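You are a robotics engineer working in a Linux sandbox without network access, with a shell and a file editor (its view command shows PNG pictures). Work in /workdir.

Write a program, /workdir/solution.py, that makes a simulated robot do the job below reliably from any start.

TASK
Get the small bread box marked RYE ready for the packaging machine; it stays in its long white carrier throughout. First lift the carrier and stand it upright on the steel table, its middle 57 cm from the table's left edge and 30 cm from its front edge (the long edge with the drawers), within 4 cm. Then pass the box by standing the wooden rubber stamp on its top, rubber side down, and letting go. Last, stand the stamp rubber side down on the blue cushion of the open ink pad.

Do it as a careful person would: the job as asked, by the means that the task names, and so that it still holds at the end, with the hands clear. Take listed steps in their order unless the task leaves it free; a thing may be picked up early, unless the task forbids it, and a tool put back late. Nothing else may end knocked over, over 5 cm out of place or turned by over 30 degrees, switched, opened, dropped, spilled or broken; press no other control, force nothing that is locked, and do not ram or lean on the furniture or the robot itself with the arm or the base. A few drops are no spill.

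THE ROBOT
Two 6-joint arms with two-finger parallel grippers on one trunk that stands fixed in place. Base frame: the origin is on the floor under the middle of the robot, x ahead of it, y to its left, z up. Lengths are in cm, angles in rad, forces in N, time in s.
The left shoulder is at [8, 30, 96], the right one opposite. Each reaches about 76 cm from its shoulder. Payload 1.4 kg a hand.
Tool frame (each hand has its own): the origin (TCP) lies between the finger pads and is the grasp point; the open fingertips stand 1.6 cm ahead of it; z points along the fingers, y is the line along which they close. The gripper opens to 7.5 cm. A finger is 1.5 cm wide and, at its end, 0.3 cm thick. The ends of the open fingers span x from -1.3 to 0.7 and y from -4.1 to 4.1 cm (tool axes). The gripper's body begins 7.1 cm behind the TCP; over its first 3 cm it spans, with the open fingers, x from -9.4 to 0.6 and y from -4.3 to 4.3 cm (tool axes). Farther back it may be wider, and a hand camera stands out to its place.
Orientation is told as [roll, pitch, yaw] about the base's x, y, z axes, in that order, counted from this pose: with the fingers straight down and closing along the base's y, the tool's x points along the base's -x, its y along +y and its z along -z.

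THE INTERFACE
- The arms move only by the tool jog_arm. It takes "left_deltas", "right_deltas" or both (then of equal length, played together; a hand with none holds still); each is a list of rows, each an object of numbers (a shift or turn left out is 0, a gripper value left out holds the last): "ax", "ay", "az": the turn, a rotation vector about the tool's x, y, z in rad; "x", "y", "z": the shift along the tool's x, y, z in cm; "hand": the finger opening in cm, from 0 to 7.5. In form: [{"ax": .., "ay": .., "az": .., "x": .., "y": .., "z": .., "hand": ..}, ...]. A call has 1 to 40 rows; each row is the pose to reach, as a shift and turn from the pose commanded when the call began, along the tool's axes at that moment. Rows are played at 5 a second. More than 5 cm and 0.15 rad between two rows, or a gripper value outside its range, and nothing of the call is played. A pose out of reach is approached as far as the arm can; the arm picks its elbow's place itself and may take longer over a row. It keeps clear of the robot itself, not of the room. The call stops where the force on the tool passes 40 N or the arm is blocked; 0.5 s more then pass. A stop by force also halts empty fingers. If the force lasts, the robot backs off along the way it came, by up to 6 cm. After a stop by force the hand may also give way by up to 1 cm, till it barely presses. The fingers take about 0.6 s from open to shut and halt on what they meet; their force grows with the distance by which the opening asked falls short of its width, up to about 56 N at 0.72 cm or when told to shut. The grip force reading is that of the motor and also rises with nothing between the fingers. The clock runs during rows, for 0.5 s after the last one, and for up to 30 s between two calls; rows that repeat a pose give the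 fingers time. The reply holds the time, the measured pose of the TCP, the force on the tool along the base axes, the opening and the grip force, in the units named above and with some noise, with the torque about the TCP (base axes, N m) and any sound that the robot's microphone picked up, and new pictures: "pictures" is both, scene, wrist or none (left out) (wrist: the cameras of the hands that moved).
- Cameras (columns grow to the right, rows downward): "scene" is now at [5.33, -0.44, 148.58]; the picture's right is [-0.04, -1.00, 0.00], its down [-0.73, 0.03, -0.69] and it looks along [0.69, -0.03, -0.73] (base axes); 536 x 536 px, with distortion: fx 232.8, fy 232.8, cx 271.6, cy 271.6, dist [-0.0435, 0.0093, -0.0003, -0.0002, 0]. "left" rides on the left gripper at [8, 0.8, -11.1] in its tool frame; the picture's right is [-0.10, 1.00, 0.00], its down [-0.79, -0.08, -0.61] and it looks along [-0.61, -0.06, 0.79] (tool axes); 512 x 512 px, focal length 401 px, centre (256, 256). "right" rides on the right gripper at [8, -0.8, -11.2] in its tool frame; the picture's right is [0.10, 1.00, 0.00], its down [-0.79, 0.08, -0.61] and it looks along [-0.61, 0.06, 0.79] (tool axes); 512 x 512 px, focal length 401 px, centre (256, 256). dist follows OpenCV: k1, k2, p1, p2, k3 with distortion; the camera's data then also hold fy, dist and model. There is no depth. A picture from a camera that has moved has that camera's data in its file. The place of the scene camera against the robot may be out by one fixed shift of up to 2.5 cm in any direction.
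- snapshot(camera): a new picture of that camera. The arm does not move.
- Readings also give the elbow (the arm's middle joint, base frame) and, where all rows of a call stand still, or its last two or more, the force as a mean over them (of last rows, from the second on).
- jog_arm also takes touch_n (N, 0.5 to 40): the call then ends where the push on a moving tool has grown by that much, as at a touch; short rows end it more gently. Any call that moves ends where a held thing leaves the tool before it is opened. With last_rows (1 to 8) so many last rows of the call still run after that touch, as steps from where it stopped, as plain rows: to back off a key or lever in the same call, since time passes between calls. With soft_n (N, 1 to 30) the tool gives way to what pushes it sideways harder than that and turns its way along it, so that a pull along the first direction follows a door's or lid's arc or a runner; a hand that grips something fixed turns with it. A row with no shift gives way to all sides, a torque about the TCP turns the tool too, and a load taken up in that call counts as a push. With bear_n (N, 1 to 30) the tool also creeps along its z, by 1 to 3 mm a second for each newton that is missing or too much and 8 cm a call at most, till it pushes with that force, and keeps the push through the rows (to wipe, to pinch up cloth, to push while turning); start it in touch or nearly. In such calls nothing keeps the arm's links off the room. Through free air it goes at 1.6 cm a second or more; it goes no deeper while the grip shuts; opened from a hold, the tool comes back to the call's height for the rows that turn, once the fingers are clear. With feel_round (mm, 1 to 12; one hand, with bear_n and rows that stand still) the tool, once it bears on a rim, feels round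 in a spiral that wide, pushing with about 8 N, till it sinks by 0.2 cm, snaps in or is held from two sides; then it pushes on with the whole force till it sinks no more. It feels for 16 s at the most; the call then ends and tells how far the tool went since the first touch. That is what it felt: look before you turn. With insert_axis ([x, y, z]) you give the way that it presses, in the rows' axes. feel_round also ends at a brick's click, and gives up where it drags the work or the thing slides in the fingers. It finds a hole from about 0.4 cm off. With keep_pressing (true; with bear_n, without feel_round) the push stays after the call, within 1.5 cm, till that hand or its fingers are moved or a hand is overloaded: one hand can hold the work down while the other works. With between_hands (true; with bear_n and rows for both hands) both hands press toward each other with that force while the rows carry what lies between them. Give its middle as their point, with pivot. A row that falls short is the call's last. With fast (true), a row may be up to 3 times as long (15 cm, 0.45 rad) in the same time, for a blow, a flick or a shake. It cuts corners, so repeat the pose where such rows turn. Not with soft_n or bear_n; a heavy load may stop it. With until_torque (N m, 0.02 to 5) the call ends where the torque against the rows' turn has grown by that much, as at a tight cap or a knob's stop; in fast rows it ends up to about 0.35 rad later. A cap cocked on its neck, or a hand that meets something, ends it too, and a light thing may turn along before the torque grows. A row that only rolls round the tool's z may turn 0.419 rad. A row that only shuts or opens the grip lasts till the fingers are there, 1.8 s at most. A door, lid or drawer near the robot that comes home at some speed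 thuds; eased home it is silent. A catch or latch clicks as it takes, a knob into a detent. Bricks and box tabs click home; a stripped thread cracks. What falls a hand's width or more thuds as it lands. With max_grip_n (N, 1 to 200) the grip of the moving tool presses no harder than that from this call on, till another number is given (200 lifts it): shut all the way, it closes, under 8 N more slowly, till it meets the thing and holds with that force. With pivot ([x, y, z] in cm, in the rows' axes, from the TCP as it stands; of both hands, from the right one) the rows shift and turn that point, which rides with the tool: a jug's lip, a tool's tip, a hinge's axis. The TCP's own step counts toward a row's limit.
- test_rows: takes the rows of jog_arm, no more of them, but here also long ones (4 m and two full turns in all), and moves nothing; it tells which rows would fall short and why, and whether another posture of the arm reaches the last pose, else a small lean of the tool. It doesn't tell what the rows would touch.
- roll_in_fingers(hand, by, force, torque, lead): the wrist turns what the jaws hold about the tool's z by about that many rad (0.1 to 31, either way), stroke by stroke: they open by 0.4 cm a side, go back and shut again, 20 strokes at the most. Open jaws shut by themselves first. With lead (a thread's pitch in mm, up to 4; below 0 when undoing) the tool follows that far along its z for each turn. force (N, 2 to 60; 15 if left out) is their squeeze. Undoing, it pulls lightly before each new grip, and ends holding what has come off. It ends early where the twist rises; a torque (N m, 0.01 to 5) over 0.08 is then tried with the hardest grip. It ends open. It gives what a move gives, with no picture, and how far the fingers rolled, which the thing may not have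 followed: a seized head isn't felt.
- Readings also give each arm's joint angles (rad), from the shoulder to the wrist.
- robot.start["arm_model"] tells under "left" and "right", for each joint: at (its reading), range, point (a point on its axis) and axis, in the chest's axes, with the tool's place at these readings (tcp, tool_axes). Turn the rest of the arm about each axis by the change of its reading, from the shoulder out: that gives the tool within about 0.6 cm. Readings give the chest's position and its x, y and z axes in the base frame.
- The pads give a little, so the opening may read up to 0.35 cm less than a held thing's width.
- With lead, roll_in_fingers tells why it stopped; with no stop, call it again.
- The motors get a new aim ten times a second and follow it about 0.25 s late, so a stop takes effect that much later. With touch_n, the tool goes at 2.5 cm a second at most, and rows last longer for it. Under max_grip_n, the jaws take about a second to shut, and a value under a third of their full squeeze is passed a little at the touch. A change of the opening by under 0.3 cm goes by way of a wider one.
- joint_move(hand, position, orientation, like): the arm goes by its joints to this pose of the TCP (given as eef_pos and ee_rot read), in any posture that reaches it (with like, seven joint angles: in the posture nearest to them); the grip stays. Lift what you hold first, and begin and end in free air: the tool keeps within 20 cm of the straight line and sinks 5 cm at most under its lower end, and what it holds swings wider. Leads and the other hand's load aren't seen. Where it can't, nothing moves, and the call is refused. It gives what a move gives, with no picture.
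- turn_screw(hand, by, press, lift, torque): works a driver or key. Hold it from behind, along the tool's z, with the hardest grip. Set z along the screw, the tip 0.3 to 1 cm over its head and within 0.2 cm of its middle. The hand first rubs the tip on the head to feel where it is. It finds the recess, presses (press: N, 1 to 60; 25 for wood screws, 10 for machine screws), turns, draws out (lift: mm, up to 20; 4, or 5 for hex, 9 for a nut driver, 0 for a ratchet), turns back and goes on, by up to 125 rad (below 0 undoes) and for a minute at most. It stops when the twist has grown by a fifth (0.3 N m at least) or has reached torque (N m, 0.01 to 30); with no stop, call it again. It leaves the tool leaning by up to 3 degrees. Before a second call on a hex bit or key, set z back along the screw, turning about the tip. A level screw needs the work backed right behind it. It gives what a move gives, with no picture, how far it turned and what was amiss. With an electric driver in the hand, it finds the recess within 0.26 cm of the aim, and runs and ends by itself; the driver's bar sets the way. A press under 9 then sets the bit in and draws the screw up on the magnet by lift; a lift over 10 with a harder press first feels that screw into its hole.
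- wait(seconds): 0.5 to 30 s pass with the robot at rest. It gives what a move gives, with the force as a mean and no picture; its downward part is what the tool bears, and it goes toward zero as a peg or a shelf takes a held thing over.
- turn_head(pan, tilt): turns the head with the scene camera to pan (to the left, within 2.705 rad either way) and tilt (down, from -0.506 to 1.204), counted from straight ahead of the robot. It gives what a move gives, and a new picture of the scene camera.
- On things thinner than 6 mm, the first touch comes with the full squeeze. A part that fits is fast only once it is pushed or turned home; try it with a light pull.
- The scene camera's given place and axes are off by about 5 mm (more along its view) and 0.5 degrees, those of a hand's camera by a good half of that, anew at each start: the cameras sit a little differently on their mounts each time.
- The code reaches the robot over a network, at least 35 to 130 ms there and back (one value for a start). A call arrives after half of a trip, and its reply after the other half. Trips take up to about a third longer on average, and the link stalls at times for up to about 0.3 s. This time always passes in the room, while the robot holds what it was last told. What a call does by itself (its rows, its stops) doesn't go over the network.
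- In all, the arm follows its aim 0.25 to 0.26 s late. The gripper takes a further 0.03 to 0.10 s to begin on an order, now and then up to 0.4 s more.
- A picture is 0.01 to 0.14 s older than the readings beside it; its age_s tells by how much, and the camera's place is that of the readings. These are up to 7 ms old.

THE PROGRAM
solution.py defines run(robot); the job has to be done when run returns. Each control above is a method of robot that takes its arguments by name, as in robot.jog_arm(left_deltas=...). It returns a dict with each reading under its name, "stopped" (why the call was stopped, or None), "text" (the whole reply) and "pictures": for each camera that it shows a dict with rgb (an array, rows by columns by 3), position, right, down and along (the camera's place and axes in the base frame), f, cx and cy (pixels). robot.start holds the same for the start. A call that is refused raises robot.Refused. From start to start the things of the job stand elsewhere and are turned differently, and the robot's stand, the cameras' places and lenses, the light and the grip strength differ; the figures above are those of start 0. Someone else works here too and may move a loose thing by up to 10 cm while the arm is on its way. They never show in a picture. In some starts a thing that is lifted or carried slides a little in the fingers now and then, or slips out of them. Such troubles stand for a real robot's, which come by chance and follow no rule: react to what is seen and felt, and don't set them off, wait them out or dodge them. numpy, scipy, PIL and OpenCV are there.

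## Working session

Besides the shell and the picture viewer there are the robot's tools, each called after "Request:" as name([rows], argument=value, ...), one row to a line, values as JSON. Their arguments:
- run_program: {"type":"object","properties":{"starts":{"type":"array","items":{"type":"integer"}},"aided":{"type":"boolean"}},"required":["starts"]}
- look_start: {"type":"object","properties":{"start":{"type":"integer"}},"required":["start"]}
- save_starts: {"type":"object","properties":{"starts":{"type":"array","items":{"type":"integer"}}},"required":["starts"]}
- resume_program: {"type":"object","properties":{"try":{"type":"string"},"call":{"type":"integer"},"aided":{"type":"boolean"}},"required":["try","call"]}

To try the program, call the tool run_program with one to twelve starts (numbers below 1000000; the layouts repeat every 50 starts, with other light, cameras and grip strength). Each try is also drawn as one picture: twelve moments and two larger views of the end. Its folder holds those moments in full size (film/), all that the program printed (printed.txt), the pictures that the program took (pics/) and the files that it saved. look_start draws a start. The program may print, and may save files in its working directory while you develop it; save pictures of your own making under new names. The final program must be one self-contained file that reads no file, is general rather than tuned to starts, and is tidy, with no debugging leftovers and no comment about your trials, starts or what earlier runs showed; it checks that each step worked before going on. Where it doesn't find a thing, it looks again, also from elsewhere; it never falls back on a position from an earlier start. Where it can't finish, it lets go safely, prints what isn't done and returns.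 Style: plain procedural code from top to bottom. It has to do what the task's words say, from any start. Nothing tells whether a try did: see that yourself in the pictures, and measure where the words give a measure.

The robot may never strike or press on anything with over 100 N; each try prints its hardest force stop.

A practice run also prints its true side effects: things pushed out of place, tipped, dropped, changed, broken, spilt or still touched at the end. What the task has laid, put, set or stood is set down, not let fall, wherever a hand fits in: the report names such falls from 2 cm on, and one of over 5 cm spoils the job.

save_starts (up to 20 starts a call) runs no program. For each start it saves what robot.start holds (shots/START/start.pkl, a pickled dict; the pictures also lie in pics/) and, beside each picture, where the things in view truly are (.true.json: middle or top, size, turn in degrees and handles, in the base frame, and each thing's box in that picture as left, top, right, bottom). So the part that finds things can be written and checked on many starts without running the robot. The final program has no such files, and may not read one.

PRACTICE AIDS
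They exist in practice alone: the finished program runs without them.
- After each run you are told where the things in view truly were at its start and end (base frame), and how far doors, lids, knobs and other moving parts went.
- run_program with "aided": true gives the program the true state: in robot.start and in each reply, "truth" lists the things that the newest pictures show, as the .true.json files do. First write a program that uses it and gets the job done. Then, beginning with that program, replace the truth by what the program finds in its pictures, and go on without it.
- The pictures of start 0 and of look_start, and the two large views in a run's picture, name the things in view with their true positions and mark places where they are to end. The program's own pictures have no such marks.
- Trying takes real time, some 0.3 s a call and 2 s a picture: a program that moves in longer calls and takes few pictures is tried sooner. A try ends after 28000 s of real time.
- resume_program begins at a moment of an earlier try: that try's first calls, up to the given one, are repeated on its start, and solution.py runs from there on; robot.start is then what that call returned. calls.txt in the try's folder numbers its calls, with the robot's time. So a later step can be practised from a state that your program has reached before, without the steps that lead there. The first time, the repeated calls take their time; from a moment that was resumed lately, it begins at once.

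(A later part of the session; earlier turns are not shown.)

```bash
cd /workdir/dev; cat p_job.py
```

```text
# ---------------------------------------------------------------- moving the stamp

def sight_target(hand, kind, foot, axes):
    """Measure the cushion or the lid with the empty hand, or give None if it isn't found.

    Gives by how much this hand's readings differ from the scene there, and the yaw that the stamp needs, if any.
    """
    for back in (0.0, 4.0):
        if kind == "cushion":
            travel({hand: backed_off(on_knob(foot + KNOB_Z * UP, axes), 4.5 + back, 0.5 + back / 2)})
            known = scene["cushion"]
            seen = cushion_close(look(hand), known, 4.5)
        else:
            over = np.r_[foot[:2], TABLE_Z + 15.0], attitude(43, heading_of((foot, axes)))
            travel({hand: backed_off(over, 15.0 + back, 0.0)})
            known = scene["carrier"]
            seen = carrier_close(look(hand), known)
        trace(kind + " close", seen)
        if seen:
            seen = levelled(hand, seen)
            return seen[0] - known[0], yaw_of(seen) if kind == "cushion" else None
    return (UP * state["reads_high"][hand], None) if kind == "lid" else None


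def sight_stamp(hand, axes):
    """Measure the stamp against the hand from a little way off. None if it isn't as the move was planned for."""
    expected = scene["stamp"]
    ground = expected[0] + UP * (state["reads_high"][hand] - 2.0 * lying(expected))
    pose = on_knob(knob_of(expected), axes if lying(expected) else attitude(40, heading_of((None, axes))))
    for distance in (1.0, 1.4):
        travel({hand: backed_off(pose, *distance * np.array((6.0, 11.0) if lying(expected) else (11.0, 6.5)))})
        stamp, quality = stamp_anyhow(look(hand), ground)
        trace("stamp first", (stamp, quality))
        if quality > GOOD_FIT:
            break
    else:
        state["searched"].append(scene.pop("stamp"))
        return None
    if not lying(stamp):
        stamp = levelled(hand, stamp)
    if not (lying(stamp) or lying(expected)):
        state["reads_high"][hand] = np.clip(stamp[0][2] - expected[0][2], -2.5, 3.5)
    if gap((knob_of(stamp),), (knob_of(expected),)) > 4.5 or stamp[1][:, 2] @ expected[1][:, 2] < 0.93:
        scene["stamp"] = shifted(stamp, -UP * state["reads_high"][hand])
        return None
    if not lying(stamp) and abs(wrap(yaw_of(stamp) - yaw_of(expected))) > 20:
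        scene["stamp"] = expected[0], stamp[1]
        return None
    return stamp


def grip_knob(hand, stamp, axes):
    """Close in on the knob, looking again at each step, and grip it. Gives the stamp's pose in the tool, or None."""
    in_tool = KNOB_IN_TOOL + [0.0, 0.0, 1.6 * lying(stamp)]
    goal = drawn_back((knob_of(stamp) - axes @ in_tool, axes), 3.7)
    follow({hand: [drawn_back(goal, 3.3), goal]}, step=2.0)
    stamp, quality = stamp_close(look(hand), stamp, 2.5)
    for slack in (1.0, 1.0, 1.0, 1.2, 1.5, 2.0):
        trace("stamp near", (stamp, quality))
        if quality < FAIR_FIT:
            break
        error = knob_of(stamp) - placed(measured(hand), (in_tool, axes))[0]
        if np.all(np.abs(error @ axes) < slack * np.array([0.45, 0.4, 0.7])):
            held = relative(measured(hand), stamp)
            if lying(stamp):
                lower_onto(hand, shifted(measured(hand), -UP))
                send({hand: measured(hand)})
            set_jaws([hand], 0.0, max_grip_n=45)
            if 2.3 < opening(hand) < 3.5:
                return held
            let_go([hand])
            break
        goal = shifted(measured(hand), error)
        if not (send({hand: shifted(state["aim"][hand], error)}, step=1.5) and settle({hand: goal}, 0.3)):
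            break
        stamp, quality = stamp_again(look(hand), stamp)
    state["missed"].append((hand, dip_of((None, axes))))
    send({hand: drawn_back(state["aim"][hand], 8.5)}, step=2.0)
    return None


def holding_stamp(hand):
    return opening(hand) > 1.0


def stamp_in_tool(hand, held):
    """The held stamp's pose in the tool's frame, measured anew, since it may have slid."""
    stamp, quality = stamp_again(look(hand), placed(measured(hand), held))
    trace("stamp held", (stamp, quality))
    return relative(measured(hand), stamp) if quality > GOOD_FIT else held


def carry_stamp(hand, held, goal, margin):
    """Draw the held stamp back, take it over what is in the way, and bring it in toward the goal from the front."""
    points = np.vstack([HAND_POINTS, held[0] + rectangle_outline(BLOCK_HALF)(UP)[::3, :3] @ held[1].T])
    start, blocks = state["aim"][hand], obstacles(with_stamp=False)
    leave, enter = (backed_off(pose, 13.0 * (pose[0][2] > TABLE_Z + 15), 0.0) for pose in (start, goal))
    legs = [start, goal] if gap(start, goal) < 12 else [start, leave, enter, goal]
    path = [pose for ends in zip(legs, legs[1:]) for pose in hop(hand, *ends, points, blocks, margin)[:-1]]
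    return follow({hand: path + [goal]}, step=2.5)


def target_shift(kind):
    """How far someone has moved the cushion or the lid, as far as the head can tell past the arm."""
    if kind == "table":
        return np.zeros(3)
    view = look("scene")
    if kind == "cushion":
        seen = {"cushion": cushion_from_afar(view, scene["table"])}
    else:
        seen = dict(zip(("carrier", "lid"), carrier_from_afar(view, scene["table"]) or ()))
    trace("target now", (seen.get(kind), scene[kind]))
    if not (seen.get(kind) and 2.5 < gap(seen[kind], scene[kind]) < 13):
        return np.zeros(3)
    shift = seen[kind][0] - scene[kind][0]
    scene.update(seen)
    return shift


def put_stamp(hand, held, foot, axes, kind, yaw):
    """Carry the held stamp to a place and set it down, turned to a yaw if one is given. Gives its pose, or None."""
    def tool_pose():
        stamp = None, axes @ held[1]
        lean = np.cross(stamp[1][:, 2], UP) * (not lying(stamp))
        lean *= max(1 - 0.12 / max(np.linalg.norm(lean), 1e-6), 0)
        twist = 0.0 if yaw is None else np.clip(wrap(yaw - yaw_of(stamp)), -15, 15)
        turned = turn(twist) @ spin(lean) @ axes
        return foot - turned @ held[0], turned

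    for margin in (2.5, 5.0, 7.0):
        arrived = carry_stamp(hand, held, shifted(tool_pose(), 3.2 * UP), margin)
        if not holding_stamp(hand):
            return None
        held = stamp_in_tool(hand, held)
        if arrived:
            break
    if arrived:
        foot = foot + target_shift(kind)
        goal = tool_pose()
        send({hand: shifted(goal, 2.6 * UP)}, step=1.5)
    else:
        goal = np.r_[measured(hand)[0][:2], TABLE_Z + KNOB_Z], measured(hand)[1]
    lower_onto(hand, goal)
    trace("lowered", None)
    return placed(measured(hand), held) if holding_stamp(hand) else None


def rests_on_cushion(stamp, cushion, eye):
    """Whether the whole rubber is on the cushion, by one picture of both."""
    height = (stamp[0] - cushion[0]) @ cushion[1][:, 2]
    sight = stamp[0] - eye
    foot, axes = relative(cushion, (stamp[0] - 0.6 * sight * height / (sight @ cushion[1][:, 2]), stamp[1]))
    overhang = np.abs(foot[:2]) + np.abs(axes[:2, :2]) @ RUBBER_HALF - CUSHION_HALF
    trace("on cushion", (foot, yaw_of((foot, axes)), height, overhang))
    return abs(height) < 1.3 and overhang.max() < -0.15


def check_stamp(hand, stamp, kind, height, offset):
    """Draw back from the released stamp and note where it is. True if it stands upright on the target."""
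    start = state["aim"][hand]
    send({hand: backed_off(start, 5.0, 1.0)}, step=2.0)
    for back, up, dip in ((8.0, 1.5, max(dip_of(start), 30)), (11.0, 5.5, 42)):
        send({hand: (backed_off(start, back, up)[0], attitude(dip, heading_of(start)))}, step=2.0)
        view = look(hand)
        seen, quality = stamp_close(view, stamp, 2.5)
        trace("stamp put", (seen, quality))
        if quality < GOOD_FIT or tilt_of(seen) > 18:
            continue
        scene["stamp"] = np.r_[(levelled(hand, seen)[0] - offset)[:2], height], turn(yaw_of(seen))
        if kind == "table":
            return True
        if kind == "lid":
            return np.abs(relative(scene["lid"], scene["stamp"])[0][:2]).max() < 4.0
        cushion = cushion_close(view, shifted(scene["cushion"], offset), 2.5, seen)
        if cushion and rests_on_cushion(seen, cushion, view["eye"]):
            return True
    return False


def front_of_lid():
    """Where a hand looks for the stamp on the lid, since the head can't tell its wood from the card."""
    return shifted(scene["lid"], 2.7 * toward_arm("right", scene["lid"][0]))


def move_stamp(hand, kind, foot, pick_axes, put_axes):
    """One pick and place. True if the stamp is then seen to stand where it should."""
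    park([other for other in HANDS if other != hand])
    target = kind == "table" or sight_target(hand, kind, foot, put_axes)
    stamp = target and sight_stamp(hand, pick_axes)
    held = stamp and grip_knob(hand, stamp, pick_axes)
    if not held:
        return False
    offset, yaw = (UP * state["reads_high"][hand], None) if kind == "table" else target
    del scene["stamp"]
    state.update(missed=[], searched=[])
    send({hand: shifted(state["aim"][hand], 3.0 * UP)}, step=1.5)
    stamp = holding_stamp(hand) and put_stamp(hand, stamp_in_tool(hand, held), foot + offset, put_axes, kind, yaw)
    let_go([hand])
    if stamp and not lying(stamp):
        return check_stamp(hand, stamp, kind, foot[2], offset)
    if gap(measured(hand), scene["lid"]) < BOX_HALF + 1:
        scene["stamp"] = front_of_lid()
    send({hand: backed_off(state["aim"][hand], 3.0, 7.0)}, step=2.0)
    return False


def find_stamp():
    """Enter the likeliest pose of the stamp into the scene: where the head sees it, or else on the lid or the pad."""
    if not survey("carrier", "stamp"):
        guess = first_unsearched(filter(None, (front_of_lid(), scene.get("cushion"))))
        if guess:
            scene["stamp"] = guess
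    return "stamp" in scene


def bring_stamp(kind):
    """Stand the stamp on the lid or on the cushion, by as many moves as that takes."""
    for _ in range(16):
        if "stamp" not in scene and not find_stamp():
            return False
        plan = plan_righting() if lying(scene["stamp"]) else plan_stamp(passed=kind == "cushion")
        if plan is None:
            state["searched"].append(scene.pop("stamp"))
        elif move_stamp(*plan):
            if plan[1] == kind:
                return True
        elif "stamp" in scene:
            known = scene["stamp"]
            survey("carrier", kind)
            scene["stamp"] = known
    return False


# ---------------------------------------------------------------- the job

def do_job(undone):
    """Take the steps in their order, striking each off the list once it is seen to be done."""
    send({hand: shifted(measured(hand), 9.0 * UP) for hand in HANDS})
    send({hand: (np.r_[measured(hand)[0][:2], 110.0], attitude(35, 0)) for hand in HANDS})
    if not (survey("carrier") and place_carrier()):
        return
    undone.remove(STEPS[0])
    if not bring_stamp("lid"):
        return
    undone.remove(STEPS[1])
    survey("carrier", "cushion")
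    if not ("cushion" in scene and bring_stamp("cushion")):
        return
    undone.remove(STEPS[2])
    if survey("carrier") and off_goal() > 4.2 and not place_carrier():
        undone.append(STEPS[0])


def set_down_and_let_go():
    """Lower whatever the hands hold till it is borne, and open them."""
    state["aim"] = {hand: measured(hand) for hand in HANDS}
    hands = [hand for hand in HANDS if opening(hand) < OPEN - 1]
    if hands:
        send({hand: shifted(measured(hand), -16.0 * UP) for hand in hands}, step=1.0, touch_n=10)
        let_go(hands)
        send({hand: backed_off(measured(hand), 6.0, 6.0) for hand in hands}, step=2.0)


def run(robot):
    scene.clear()
    state.update(robot=robot, reading=robot.start, head_shift=np.zeros(3), reads_high=dict.fromkeys(HANDS, 0.0),
                 adrift=set(HANDS), missed=[], searched=[])
    state["aim"] = {hand: measured(hand) for hand in HANDS}
    undone = list(STEPS)
    try:
        do_job(undone)
    except (robot.Refused, ValueError, LookupError, cv2.error) as error:
        print("The job was broken off:", repr(error))
    set_down_and_let_go()
    park()
    print("Not done: " + "; ".join(undone) if undone else "Done.")
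```

```bash
cd /workdir/dev; cat p_move.py; cat t_right.py; cat p_dbg.py
```

```text
# ---------------------------------------------------------------- keeping clear of things

def obstacles(with_stamp=True):
    """What stands in the way, as blocks: a level pose, half widths, and the height of the top."""
    def block(frame, x, y, half, top):
        return (frame[0] + frame[1] @ [x, y, 0.0], frame[1]), np.array(half), TABLE_Z + top

    blocks = [block(box, 0, 0, [BOX_HALF, BOX_HALF], BOX_TOP) for box in scene.get("boxes", [])]
    if "table" in scene:
        blocks.append(block(scene["table"], 50, -100, [50, 100], 0.0))
    if "carrier" in scene:
        blocks.append(block(scene["carrier"], 0, 0, CARRIER_HALF, FRONT_WALL_TOP))
        blocks.append(block(scene["carrier"], 0, END_WALL_Y["right"], [CARRIER_HALF[0], 0.5], RIGHT_WALL_TOP))
    if "cushion" in scene:
        blocks.append(block(scene["cushion"], 0, 0, PAD_HALF, CUSHION_TOP + 0.2))
    if with_stamp and "stamp" in scene:
        foot, knob = scene["stamp"][0], knob_of(scene["stamp"])
        frame = (foot + knob) / 2, turn(bearing(knob - foot))
        blocks.append(block(frame, 0, 0, [gap((foot,), (knob,)) / 2 + 3, 3], max(knob[2], foot[2]) + 2 - TABLE_Z))
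    return blocks


def lift_needed(pose, points, blocks, margin):
    """How far a tool pose must rise for these points of the tool's frame to clear the blocks by a margin."""
    points = pose[0] + points @ pose[1].T
    lift = -np.inf
    for frame, half, top in blocks:
        over = np.all(np.abs((points - frame[0]) @ frame[1][:, :2]) < half + margin, axis=1)
        lift = max(lift, top + margin - points[over, 2].min(initial=np.inf))
    return lift


def hop(hand, start, goal, points, blocks, margin=3.0):
    """Waypoints along the straight line from start to goal, raised just enough to pass over the blocks."""
    line = [between(start, goal, share) for share in np.linspace(0, 1, 25)]
    droop = 1.0 + max(state["reads_high"][hand], 0.0)
    heights = np.array([pose[0][2] + max(lift_needed(pose, points, blocks, margin) + droop, 0) for pose in line])
    for first, last in itertools.combinations(range(len(line)), 2):
        chord = np.linspace(heights[first], heights[last], last - first + 1)
        heights[first:last + 1] = np.maximum(heights[first:last + 1], chord)
    return [(np.r_[pose[0][:2], height], pose[1]) for pose, height in zip(line, heights)] + [goal]


# ---------------------------------------------------------------- moving

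def measured(hand):
    reading = state["reading"]
    return np.array(reading[hand + "_eef_pos"]), from_readings(reading[hand + "_ee_rot"])


def opening(hand):
    return state["reading"][hand + "_gripper_width"]


def paced(paths, step, caution):
    """Poses for the rows along the hands' paths from where they are commanded now, easing in and out.

    An arm that is nearly stretched strays from its readings unless it goes slowly.
    """
    fine, lengths = {}, []
    for hand, path in paths.items():
        path, shares = [state["aim"][hand]] + path, np.linspace(0, 1, 2 + 24 // len(path))[1:]
        path = fine[hand] = path[:1] + [in_reach(hand, between(*ends, share))
                                        for ends in zip(path, path[1:]) for share in shares]
        root = np.sqrt([max(spare_reach(hand, pose), 0.1) + 0.05 for pose in path])
        lengths += [np.abs(np.diff(8.0 * root - caution * step / root)) + 1e-6,
                    [np.linalg.norm(b[0] - a[0]) for a, b in zip(path, path[1:])],
                    [32 * Rotation.from_matrix(b[1] @ a[1].T).magnitude() for a, b in zip(path, path[1:])]]
    marks = np.r_[0, np.cumsum(np.max(lengths, axis=0))]
    speeds = np.r_[0.5, np.ones(int(marks[-1] / step)), 0.6, 0.25] if marks[-1] > 0.1 else np.ones(1)
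    stops = np.interp(marks[-1] * np.cumsum(speeds) / speeds.sum(), marks, np.arange(len(marks)))
    legs = np.minimum(stops.astype(int), len(marks) - 2)
    return {hand: [between(path[leg], path[leg + 1], stop - leg) for leg, stop in zip(legs, stops)]
            for hand, path in fine.items()}


def follow(paths, step=3.0, width=None, hold=0, caution=9.0, **options):
    """Command the hands along lists of poses. False if a call was cut short."""
    aim, grip = state["aim"], {} if width is None else {"hand": width}
    paths = {hand: path + path[-1:] * hold for hand, path in paced(paths, step, caution).items()}
    for first in range(0, max(map(len, paths.values())), 40):
        for hand, path in paths.items():
            rows = [relative(aim[hand], pose) for pose in path[first:first + 40]]
            rows = [[*shift.tolist(), *Rotation.from_matrix(axes).as_rotvec().tolist()] for shift, axes in rows]
            options[hand + "_deltas"] = [dict(zip(("x", "y", "z", "ax", "ay", "az"), row), **grip) for row in rows]
        reading = state["reading"] = state["robot"].jog_arm(**options)
        if reading["stopped"] or "out of reach" in reading["text"]:
            aim.update({hand: measured(hand) for hand in paths})
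            state["adrift"].update(paths)
            return False
        aim.update({hand: path[first:first + 40][-1] for hand, path in paths.items()})
    return True


def send(goals, **options):
    return follow({hand: [goal] for hand, goal in goals.items()}, **options)


def settle(goals, within):
    """Make up for what the soft joints fall short of their goals in free air."""
    for _ in range(3):
        errors = {hand: goal[0] - measured(hand)[0] for hand, goal in goals.items()}
        errors = {hand: error for hand, error in errors.items() if np.linalg.norm(error) > within}
        if not errors:
            break
        if any(np.linalg.norm(state["aim"][hand][0] - measured(hand)[0]) > 2.5 for hand in errors):
            return False
        if not send({hand: shifted(state["aim"][hand], 0.8 * error) for hand, error in errors.items()}, step=1.5):
            return False
    return True


def lower_onto(hand, goal):
    """Go down in short steps, keeping over the goal, until the hand no longer follows or has lost its hold."""
    for step in range(25):
        before = measured(hand)[0]
        aside = np.clip(0.7 * (goal[0] - before) * [1, 1, 0], -1.5, 1.5)
        send({hand: shifted(state["aim"][hand], aside - UP)}, step=0.7)
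        height = measured(hand)[0][2]
        borne = before[2] - height < 0.5 and (height < goal[0][2] + 2 or height > state["aim"][hand][0][2] + 3)
        if opening(hand) < 1.0 or (step and borne):
            return


def travel(goals):
    """Take empty hands to their goals, over whatever is in the way."""
    goals = {hand: in_reach(hand, goal, 1.2) for hand, goal in goals.items()}
    return any(follow({hand: hop(hand, state["aim"][hand], goal, HAND_POINTS, obstacles(), margin)
                       for hand, goal in goals.items()}, step=4.0) for margin in (3.0, 6.0))


def set_jaws(hands, width, **options):
    return send({hand: state["aim"][hand] for hand in hands}, width=width, hold=3, **options)


def let_go(hands):
    """Stop pushing on what is held, and open the jaws. A free hand rests where it is commanded to."""
    send({hand: measured(hand) for hand in hands}, step=1.5)
    set_jaws(hands, OPEN)
    state["aim"].update({hand: measured(hand) for hand in state["adrift"].intersection(hands)})


def park(hands=HANDS):
    """Take the hands up and aside, out of the head's view of the table.

    After a call that was cut short the commanded pose is known only roughly; a move by the joints sets it anew.
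    """
    goals = {hand: (np.array([28.0, 48.0 * side, 110.0]), attitude(35, 25 * side))
             for hand, side in zip(HANDS, (1, -1)) if hand in hands}
    away = {hand: goal for hand, goal in goals.items() if np.linalg.norm(goal[0] - measured(hand)[0]) > 4}
    if away and not travel(away):
        return
    for hand in sorted(state["adrift"].intersection(hands)):
        angles = Rotation.from_matrix(goals[hand][1] @ from_readings(np.zeros(3))).as_euler("xyz")
        try:
            state["reading"] = state["robot"].joint_move(hand=hand, position=goals[hand][0].tolist(),
                                                         orientation=angles.tolist(),
                                                         like=list(state["reading"][hand + "_joint angles"]))
        except state["robot"].Refused:
            continue
        state["aim"][hand] = goals[hand]
        state["adrift"].remove(hand)


# ---------------------------------------------------------------- looking

def look(camera):
    view = prepared(state["robot"].snapshot(camera=camera)["pictures"][camera])
    if camera == "scene":
        view["eye"] -= state["head_shift"]
    return view


def correct_head(shift):
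    """Take a further shift off the place of the head's camera, and off all that it has seen."""
    state["head_shift"] = state["head_shift"] + shift
    for name, known in scene.items():
        scene[name] = [shifted(box, -shift) for box in known] if name == "boxes" else shifted(known, -shift)


def levelled(hand, pose):
    """A level thing's pose as a hand saw it, freed of the tilt by which that hand's readings are off."""
    error, tcp = spin(np.cross(pose[1][:, 2], UP)), measured(hand)[0]
    return tcp + error @ (pose[0] - tcp), turn(yaw_of((None, error @ pose[1])))


def first_unsearched(poses):
    """The first of these poses near which no hand has looked for the stamp in vain."""
    return next((pose for pose in poses if all(gap(pose, other) > 4 for other in state["searched"])), None)


def note_things(view):
    """Enter what this picture of the head shows into the scene."""
    if "table" not in scene:
        table = table_corner(view)
        found = table and carrier_from_afar(view, table, height_spread=2.0)
        if not found:
            return {}
        correct_head(UP * (found[0][0][2] - TABLE_Z))
        view["eye"] -= state["head_shift"]
        scene["table"] = table_corner(view) or table
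    seen = dict(zip(("carrier", "lid"), carrier_from_afar(view, scene["table"]) or ()))
    seen["cushion"] = cushion_from_afar(view, scene["table"])
    if "lid" in seen:
        seen["boxes"] = [box for box in loose_boxes(view, scene["table"]) if gap(box, seen["lid"]) > 9]
        seen["stamp"] = first_unsearched(stamp_from_afar(view, scene["table"], seen["boxes"] + [seen["lid"]]))
    return {name: pose for name, pose in seen.items() if pose is not None}


def survey(*needed):
    """Look the table over with the hands aside, in further directions till all that is needed has been seen."""
    park()
    seen = {}
    for pan, tilt in HEAD_VIEWS:
        state["reading"] = state["robot"].turn_head(pan=pan, tilt=tilt)
        view = prepared(state["reading"]["pictures"]["scene"])
        view["eye"] -= state["head_shift"]
        seen = {**note_things(view), **seen}
        if all(name in seen for name in needed):
            break
    if "stamp" not in needed and "stamp" in scene and scene["stamp"][0][2] > TABLE_Z + 1:
        seen.pop("stamp", None)
    scene.update(seen)
    trace("survey", seen)
    return all(name in seen for name in needed)
from lib import *
state.update(missed=[],searched=[]);rng=np.random.default_rng(int(sys.argv[1]))
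for k in map(int,sys.argv[2:]):
    t=json.load(open('../shots/%d/pics/000_scene.true.json'%k));t=t if isinstance(t,list) else t['things']
    T={x['name']+('T' if 'top' in x else ''):x for x in t}
    if not all(n in T for n in ('ink padT','rubber stamp')): continue
    P=lambda n,z:(np.r_[(T[n].get('centre') or T[n]['top'])[:2],z],turn(T[n].get('yaw',0)))
    scene.clear();scene.update(table=(np.array(T['buffer tableT']['top'])+[-39,71,0],np.eye(3)),carrier=P('walled loaf carrier',86),cushion=P('ink padT',87.4),stamp=P('rubber stamp',86),boxes=[P(n,86) for n in('small white bread box','bread block') if n in T])
    end,g=plan_carry();scene['carrier']=end;scene['lid']=(end[0]+LID_IN_CARRIER,end[1])
    for trial in range(3):
        while 1:
            p=scene['table'][0]+[rng.uniform(5,22),-rng.uniform(15,65),0]
            if lift_needed((p,np.eye(3)),np.zeros((1,3)),[b for b in obstacles(False) if b[2]>86],4)<0: break
        rest=[ON_ITS_SIDE,ON_ITS_END][rng.integers(2)];scene['stamp']=placed((p,turn(rng.uniform(0,360))),rest)
        out='%2d %s dir %.0f t%.0f:'%(k,p[:2].round(),bearing(scene['stamp'][1][:,2]),tilt_of(scene['stamp']));t0=time.time()
        for n in range(5):
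            p=plan_righting()
            if p is None: out+=' NONE';break
            out+=' %s %s d%.0f>%.0f h%.0f>%.0f |'%(p[0][0],p[2][:2].round(),dip_of((0,p[3])),dip_of((0,p[4])),heading_of((0,p[3])),heading_of((0,p[4])))
            scene['stamp']=(p[2],p[4]@p[3].T@scene['stamp'][1])
            if not lying(scene['stamp']): out+=' UP';break
        print(out,'%.0fs'%(time.time()-t0))


# ---------------------------------------------------------------- development only
import pickle, traceback
DEBUG = 0
LOG, TRACE, TRUTH, LINES = [], [], {}, []
def fmt(x):
    if isinstance(x, dict): return '{' + ', '.join('%s: %s' % (k, fmt(v)) for k, v in x.items()) + '}'
    if isinstance(x, tuple) and len(x) == 2 and getattr(x[1], 'shape', 0) == (3, 3):
        return '<%.1f %.1f %.1f y%.0f t%.0f>' % (*x[0], yaw_of(x), tilt_of(x))
    if isinstance(x, (tuple, list)): return '(' + ', '.join(map(fmt, x)) + ')'
    if isinstance(x, np.ndarray): return str(x.round(2).tolist())
    if isinstance(x, (float, np.floating)): return '%.2f' % x
    return str(x)
def trace(name, value):
    TRACE.append((len(LOG) - 1, name, pickle.loads(pickle.dumps(value)))); LINES.append('>> %s %s' % (name, fmt(value)))
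class Spy:
    def __init__(self, robot):
        self.robot = robot; self.start = robot.start; self.Refused = robot.Refused
        self.note('start', {}, robot.start)
    def note(self, name, kw, r):
        LOG.append((name, {k: v for k, v in r.items() if k != 'pictures'}, list(r.get('pictures') or {}), dict(state.get('aim', {}))))
        n = len(LOG) - 1
        if name == 'jog_arm':
            for h in HANDS:
                if h + '_deltas' in kw:
                    R = from_readings(r[h + '_ee_rot'])
                    LINES.append('#%d %s %s dip %.0f hd %.0f q %.2f Fz %.0f w %.2f t %.0f' % (n, h[0], fmt(np.round(r[h + '_eef_pos'], 1)), np.degrees(np.arcsin(-R[2, 2])), bearing(np.cross(R[:, 1], UP)), r[h + '_joint angles'][3], r[h + '_force'][2], r[h + '_gripper_width'], r['clock']))
        elif name != 'start':
            LINES.append('#%d %s %s' % (n, name, list(kw.values())))
        for l in r['text'].split('\n'):
            if not l.startswith(('clock', 'left_', 'right_', 'chest', 'head', 'stops so far', 'taken')) and 'joints allow' not in l: LINES.append('   TEXT ' + l[:170])
        for t in r.get('truth', []):
            key = t['name'] + ('T' if 'top' in t else '')
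            if key in ('walled loaf carrier', 'rubber stamp', 'ink padT', 'small white bread box', 'bread block'):
                now = (t.get('centre') or t['top'], t.get('yaw'), t.get('tilt'))
                if TRUTH.get(key) != now: LINES.append('      = %s %s y%s t%s' % (key, *now))
                TRUTH[key] = now
    def __getattr__(self, name):
        def call(**kw):
            r = getattr(self.robot, name)(**kw); self.note(name, kw, r); return r
        return call
_run = run
def run(robot):
    try: _run(Spy(robot))
    except Exception:
        LINES.append(traceback.format_exc()); print('CRASH', traceback.format_exc()[-400:])
    finally:
        pickle.dump(LOG, open('log.pkl', 'wb')); pickle.dump(TRACE, open('trace.pkl', 'wb')); open('log.txt', 'w').write('\n'.join(LINES) + '\n')
```

```bash
cd /workdir/dev; cat p_geo.py p_see.py
```

```text
# ---------------------------------------------------------------- geometry

def turn(yaw):
    return Rotation.from_euler("z", yaw, degrees=True).as_matrix()


def spin(vector):
    return Rotation.from_rotvec(vector).as_matrix()


def from_readings(angles):
    return Rotation.from_euler("xyz", angles).as_matrix() @ np.diag([-1.0, 1.0, -1.0])


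def attitude(dip, heading):
    """Jaws level, fingers pointing along the heading and dipping below the horizontal."""
    return from_readings(np.radians([0.0, dip - 90.0, heading]))


def bearing(vector):
    return float(np.degrees(np.arctan2(vector[1], vector[0])))


def yaw_of(pose):
    return bearing(pose[1][:, 0])


def wrap(angle, period=180.0):
    return (angle + period / 2) % period - period / 2


def unit(vector):
    return vector / np.linalg.norm(vector, axis=-1, keepdims=True)


def between(start, end, share):
    twist = Rotation.from_matrix(end[1] @ start[1].T).as_rotvec()
    return start[0] + (end[0] - start[0]) * share, spin(twist * share) @ start[1]


def shifted(pose, shift):
    return pose[0] + np.asarray(shift, float), pose[1]


def heading_of(pose):
    return bearing(np.cross(pose[1][:, 1], UP))


def backed_off(pose, back, up):
    return shifted(pose, turn(heading_of(pose)) @ [-back, 0.0, up])


def dip_of(pose):
    return float(np.degrees(np.arctan2(-pose[1][2, 2], -pose[1][2, 0])))


def drawn_back(pose, distance):
    """A pose on the way to a grip, which a flat hand comes to from the front and a steep one from above."""
    rise = np.radians(np.interp(dip_of(pose), (42, 50), (19, 75)))
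    return backed_off(pose, distance * np.cos(rise), distance * np.sin(rise))


def gap(one, other):
    """The distance between two poses, seen from above."""
    return float(np.linalg.norm(one[0][:2] - other[0][:2]))


def placed(frame, pose):
    return frame[0] + frame[1] @ pose[0], frame[1] @ pose[1]


def relative(frame, pose):
    return frame[1].T @ (pose[0] - frame[0]), frame[1].T @ pose[1]


def tilt_of(pose):
    return float(np.degrees(np.arccos(np.clip(pose[1][2, 2], -1, 1))))


def toward_arm(hand, point):
    """The level direction from a point to the axis that this hand's arm swivels about."""
    return unit((SWIVEL[hand] - point) * [1, 1, 0])


def arm_shape(hand, pose):
    """Wrist, elbow and shoulder points for a tool pose, their common axis, and the wrist's bend and roll in rad."""
    position, axes = pose
    hinge = position + axes @ WRIST_IN_TOOL
    outward = -toward_arm(hand, hinge)
    side = np.cross(UP, outward)
    link = unit(axes[:, 2] - side * (axes[:, 2] @ side))
    wrist, shoulder = hinge - WRIST_LINK * link, SWIVEL[hand] + 2.0 * outward
    span = np.linalg.norm(wrist - shoulder)
    rise = np.arccos(np.clip((UPPER_ARM ** 2 + span ** 2 - FOREARM ** 2) / (2 * UPPER_ARM * span), -1, 1))
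    elbow = shoulder + UPPER_ARM * spin(-side * rise) @ unit(wrist - shoulder)
    forearm = unit(wrist - elbow)
    bend = np.arctan2(np.cross(forearm, link) @ side, forearm @ link) - 0.24
    return (wrist, elbow, shoulder), side, bend, np.arccos(np.clip(axes[:, 0] @ np.cross(side, link), -1, 1))


def spare_reach(hand, pose):
    wrist, _, shoulder = arm_shape(hand, pose)[0]
    return UPPER_ARM + FOREARM - np.linalg.norm(wrist - shoulder)


def in_reach(hand, pose, spare=0.15):
    """The pose, drawn toward the shoulder and pitched as far as the arm needs."""
    nearer = toward_arm(hand, pose[0])
    for _ in range(6):
        _, side, bend, _ = arm_shape(hand, pose)
        short, overbent = max(spare - spare_reach(hand, pose), 0.0), bend - np.clip(bend, -1.5, 1.5)
        if short + abs(overbent) < 0.002:
            break
        pose = pose[0] + nearer * short, spin(-side * 0.7 * overbent) @ pose[1]
    return pose


def strain(hand, pose):
    """The cost of a posture: a stretched arm is weak and inexact."""
    _, side, bend, roll = arm_shape(hand, pose)
    spare = spare_reach(hand, pose)
    allowed = 0.1 < spare < 37.0 and abs(bend) < 1.48 and roll < 1.98 and abs(pose[1][:, 2] @ side) < 0.93
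    return 3.0 * np.exp(-spare / 1.2) if allowed else np.inf


def against_sag(hand, pose, load):
    """The pose to command so that the soft joints give way to the wanted one under a load in N."""
    joints, side, _, _ = arm_shape(hand, pose)
    position, axes = pose
    for joint, stiffness in zip(joints, STIFFNESS):
        lever = np.cross(side, UP) @ (pose[0] - joint) + 2.0
        lift = spin(-side * load * lever / stiffness)
        position, axes = joint + lift @ (position - joint), lift @ axes
    return position, axes


# ---------------------------------------------------------------- pictures

def prepared(shot):
    """A picture with its camera, its colours in a white-balanced log scale, and a map of its edges."""
    colour = np.log(cv2.GaussianBlur(shot["rgb"].astype(np.float32), (0, 0), 0.8) + 12.0)
    lightness = colour.mean(axis=2)
    chroma = colour - lightness[..., None]
    glare = ramp(colour.max(axis=2), np.log(255.0), np.log(266.0))
    plain = (lightness > np.median(lightness)) & (glare == 0)
    chroma -= np.median(chroma[plain], axis=0)
    warmth = chroma[..., 0] - chroma[..., 2]
    redness = chroma[..., 0] + chroma[..., 2] - 2 * chroma[..., 1]
    tones = np.dstack([lightness, 1.5 * warmth, redness])
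    dx, dy = (cv2.Sobel(tones, cv2.CV_32F, *order, scale=1 / 8) for order in ((1, 0), (0, 1)))
    energy = (dx ** 2 + dy ** 2).sum(axis=2, keepdims=True)
    edges = np.dstack([(dx ** 2 - dy ** 2).sum(axis=2), 2 * (dx * dy).sum(axis=2)]) / (energy + 0.02 ** 2)
    return {"eye": np.array(shot["position"], float), "axes": np.array([shot["right"], shot["down"], shot["along"]]),
            "focal": np.array([shot["f"], shot.get("fy", shot["f"])]), "centre": np.array([shot["cx"], shot["cy"]]),
            "lens": np.array(shot.get("dist", np.zeros(5)), float), "tones": tones, "edges": edges,
            "lightness": lightness, "warmth": warmth, "redness": redness, "glare": glare}


def project(view, points):
    local = (points - view["eye"]) @ view["axes"].T
    x, y = np.moveaxis(local[..., :2] / np.maximum(local[..., 2:], 1.0), -1, 0)
    k1, k2, p1, p2, k3 = view["lens"]
    r2 = np.minimum(x * x + y * y, 4.0)
    gain = 1 + r2 * (k1 + r2 * (k2 + r2 * k3))
    bent = np.stack([x * gain + 2 * p1 * x * y + p2 * (r2 + 2 * x * x),
                     y * gain + 2 * p2 * x * y + p1 * (r2 + 2 * y * y)], axis=-1)
    return bent * view["focal"] + view["centre"]


def sight_lines(view, pixels):
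    flat = ((pixels - view["centre"]) / view["focal"]).reshape(-1, 1, 2)
    flat = cv2.undistortPoints(flat, np.eye(3), view["lens"]).reshape(-1, 2)
    return np.c_[flat, np.ones(len(flat))] @ view["axes"]


def in_picture(view, pixels, border=2):
    return np.all((pixels > border) & (pixels < np.array(view["lightness"].shape[::-1]) - 1 - border), axis=-1)


def sample(image, pixels):
    """The values of an image at these pixels, interpolated."""
    flat = pixels.reshape(-1, 2).astype(np.float32)
    padded = np.resize(flat, (len(flat) // 1024 + 1, 1024, 2))
    values = cv2.remap(image.astype(np.float32), padded, None, cv2.INTER_LINEAR, borderMode=cv2.BORDER_REPLICATE)
    return values.reshape(-1, *image.shape[2:])[:len(flat)].reshape(pixels.shape[:-1] + image.shape[2:])


def ramp(values, low, high):
    return np.clip((values - low) / (high - low), 0.0, 1.0)


def wood_map(view):
    """From 0 to 1: how much each pixel looks like wood or brown card, which glare makes paler."""
    return ramp(view["warmth"] * (1 + view["glare"]), 0.12, 0.4) * ramp(-view["redness"], -0.55, -0.35)


# ---------------------------------------------------------------- fitting models to pictures

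def nudged(pose, change):
    return pose[0] + change[:3], spin(change[3:]) @ pose[1]


def settle_pose(pose, misfit, prior, spread):
    """The pose with the least misfit in pixels that strays from the prior by about the given spread."""
    def errors(change):
        trial = nudged(pose, change)
        strayed = np.r_[trial[0] - prior[0], Rotation.from_matrix(trial[1] @ prior[1].T).as_rotvec(degrees=True)]
        pixels = misfit(trial)
        return np.r_[np.sign(pixels) * np.sqrt(np.log1p(pixels ** 2)), strayed / spread]
    return nudged(pose, least_squares(errors, np.zeros(6), x_scale=[1, 1, 1, 0.1, 0.1, 0.1], max_nfev=12).x)


def edge_points(start, end, inside, eye, spacing=0.3):
    """Points along a straight edge, each with the direction that leads off it, away from the inside."""
    count = max(int(np.linalg.norm(end - start) / spacing), 2)
    points = start + (end - start) * ((np.arange(count) + 0.5) / count)[:, None]
    across = unit(np.cross(end - start, points - eye))
    return np.hstack([points, across * np.sign(across[0] @ (start - inside))])


def outline_pixels(view, pose, outline):
    """Where the points of an outline lie in the picture, and their outward directions there."""
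    points = pose[0][..., None, :] + outline[:, :3] @ pose[1].T
    pixels = project(view, points)
    return pixels, unit(project(view, points + 0.01 * outline[:, 3:] @ pose[1].T) - pixels + 1e-9)


def edge_support(edges, pixels, normals):
    """From -1 to 1: how well the picture's edges at these pixels lie across the normals."""
    along = sample(edges, pixels)
    return along[..., 0] * (normals[..., 0] ** 2 - normals[..., 1] ** 2) + 2 * along[..., 1] * normals.prod(axis=-1)


def fit_outline(view, outline_of, colour, pose, spread, ranges=(12, 8, 5, 3, 2)):
    """Pull a model's outline onto the picture's edges. Gives the pose and the share of it that is seen."""
    prior = pose
    for search in ranges:
        outline = outline_of(pose[1].T @ (view["eye"] - pose[0]))
        pixels, normals = outline_pixels(view, pose, outline)
        shown = in_picture(view, pixels)
        if shown.sum() < 0.4 * len(outline):
            return pose, 0.0
        outline, pixels, normals = outline[shown], pixels[shown], normals[shown]
        steps = np.arange(-search, search + 0.1, 0.5)
        across = pixels[:, None] + steps[:, None] * normals[:, None]
        inner, outer = across - normals[:, None], across + normals[:, None]
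        contrast = np.linalg.norm(sample(view["tones"], inner) - sample(view["tones"], outer), axis=-1)
        leaving = sample(colour, inner - normals[:, None]) - sample(colour, outer + normals[:, None])
        support = edge_support(view["edges"], across, normals[:, None])
        merit = np.sqrt(contrast) * np.maximum(support, 0) * (1.5 + leaving) * np.exp(-0.5 * (steps / search) ** 2)
        best = np.arange(len(across)), merit.argmax(axis=1)
        found = support[best] > 0.3
        targets = across[best]

        def misfit(trial):
            return ((project(view, trial[0] + outline[:, :3] @ trial[1].T) - targets) * normals).sum(axis=1)[found]

        pose = settle_pose(pose, lambda trial: misfit(trial) / max(search / 4, 1.0), prior, spread)
    return pose, float((np.exp(-0.5 * (misfit(pose) / 1.2) ** 2) * support[best][found]).sum() / len(outline))


def outline_scores(view, colour, outline, positions, axes, margin):
    """How well an outline suits the picture at each of these positions, by its edges and its colour."""
    pixels, normals = outline_pixels(view, (positions, axes), outline)
    edges = cv2.GaussianBlur(view["edges"], (0, 0), margin / 2)
    inside, outside = sample(colour, pixels - margin * normals), sample(colour, pixels + margin * normals)
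    merit = edge_support(edges, pixels, normals) + 0.6 * inside - 0.3 * outside
    return (merit * in_picture(view, pixels)).mean(axis=-1)


def best_apart(positions, scores, count, distance):
    """Indices of the best scores, no two of them at nearby positions."""
    scores, chosen = scores.copy(), []
    while len(chosen) < count and np.isfinite(scores.max()):
        chosen.append(int(scores.argmax()))
        scores[np.linalg.norm(positions - positions[chosen[-1]], axis=-1) < distance] = -np.inf
    return chosen


def grid(centre, heading, *spans):
    """Points round a centre, ahead, sideways and up; each span is a half width and a step."""
    offsets = np.stack(np.meshgrid(*(np.arange(-half, half + 1e-6, step) for half, step in spans)), axis=-1)
    return centre + offsets.reshape(-1, 3) @ turn(heading).T
```

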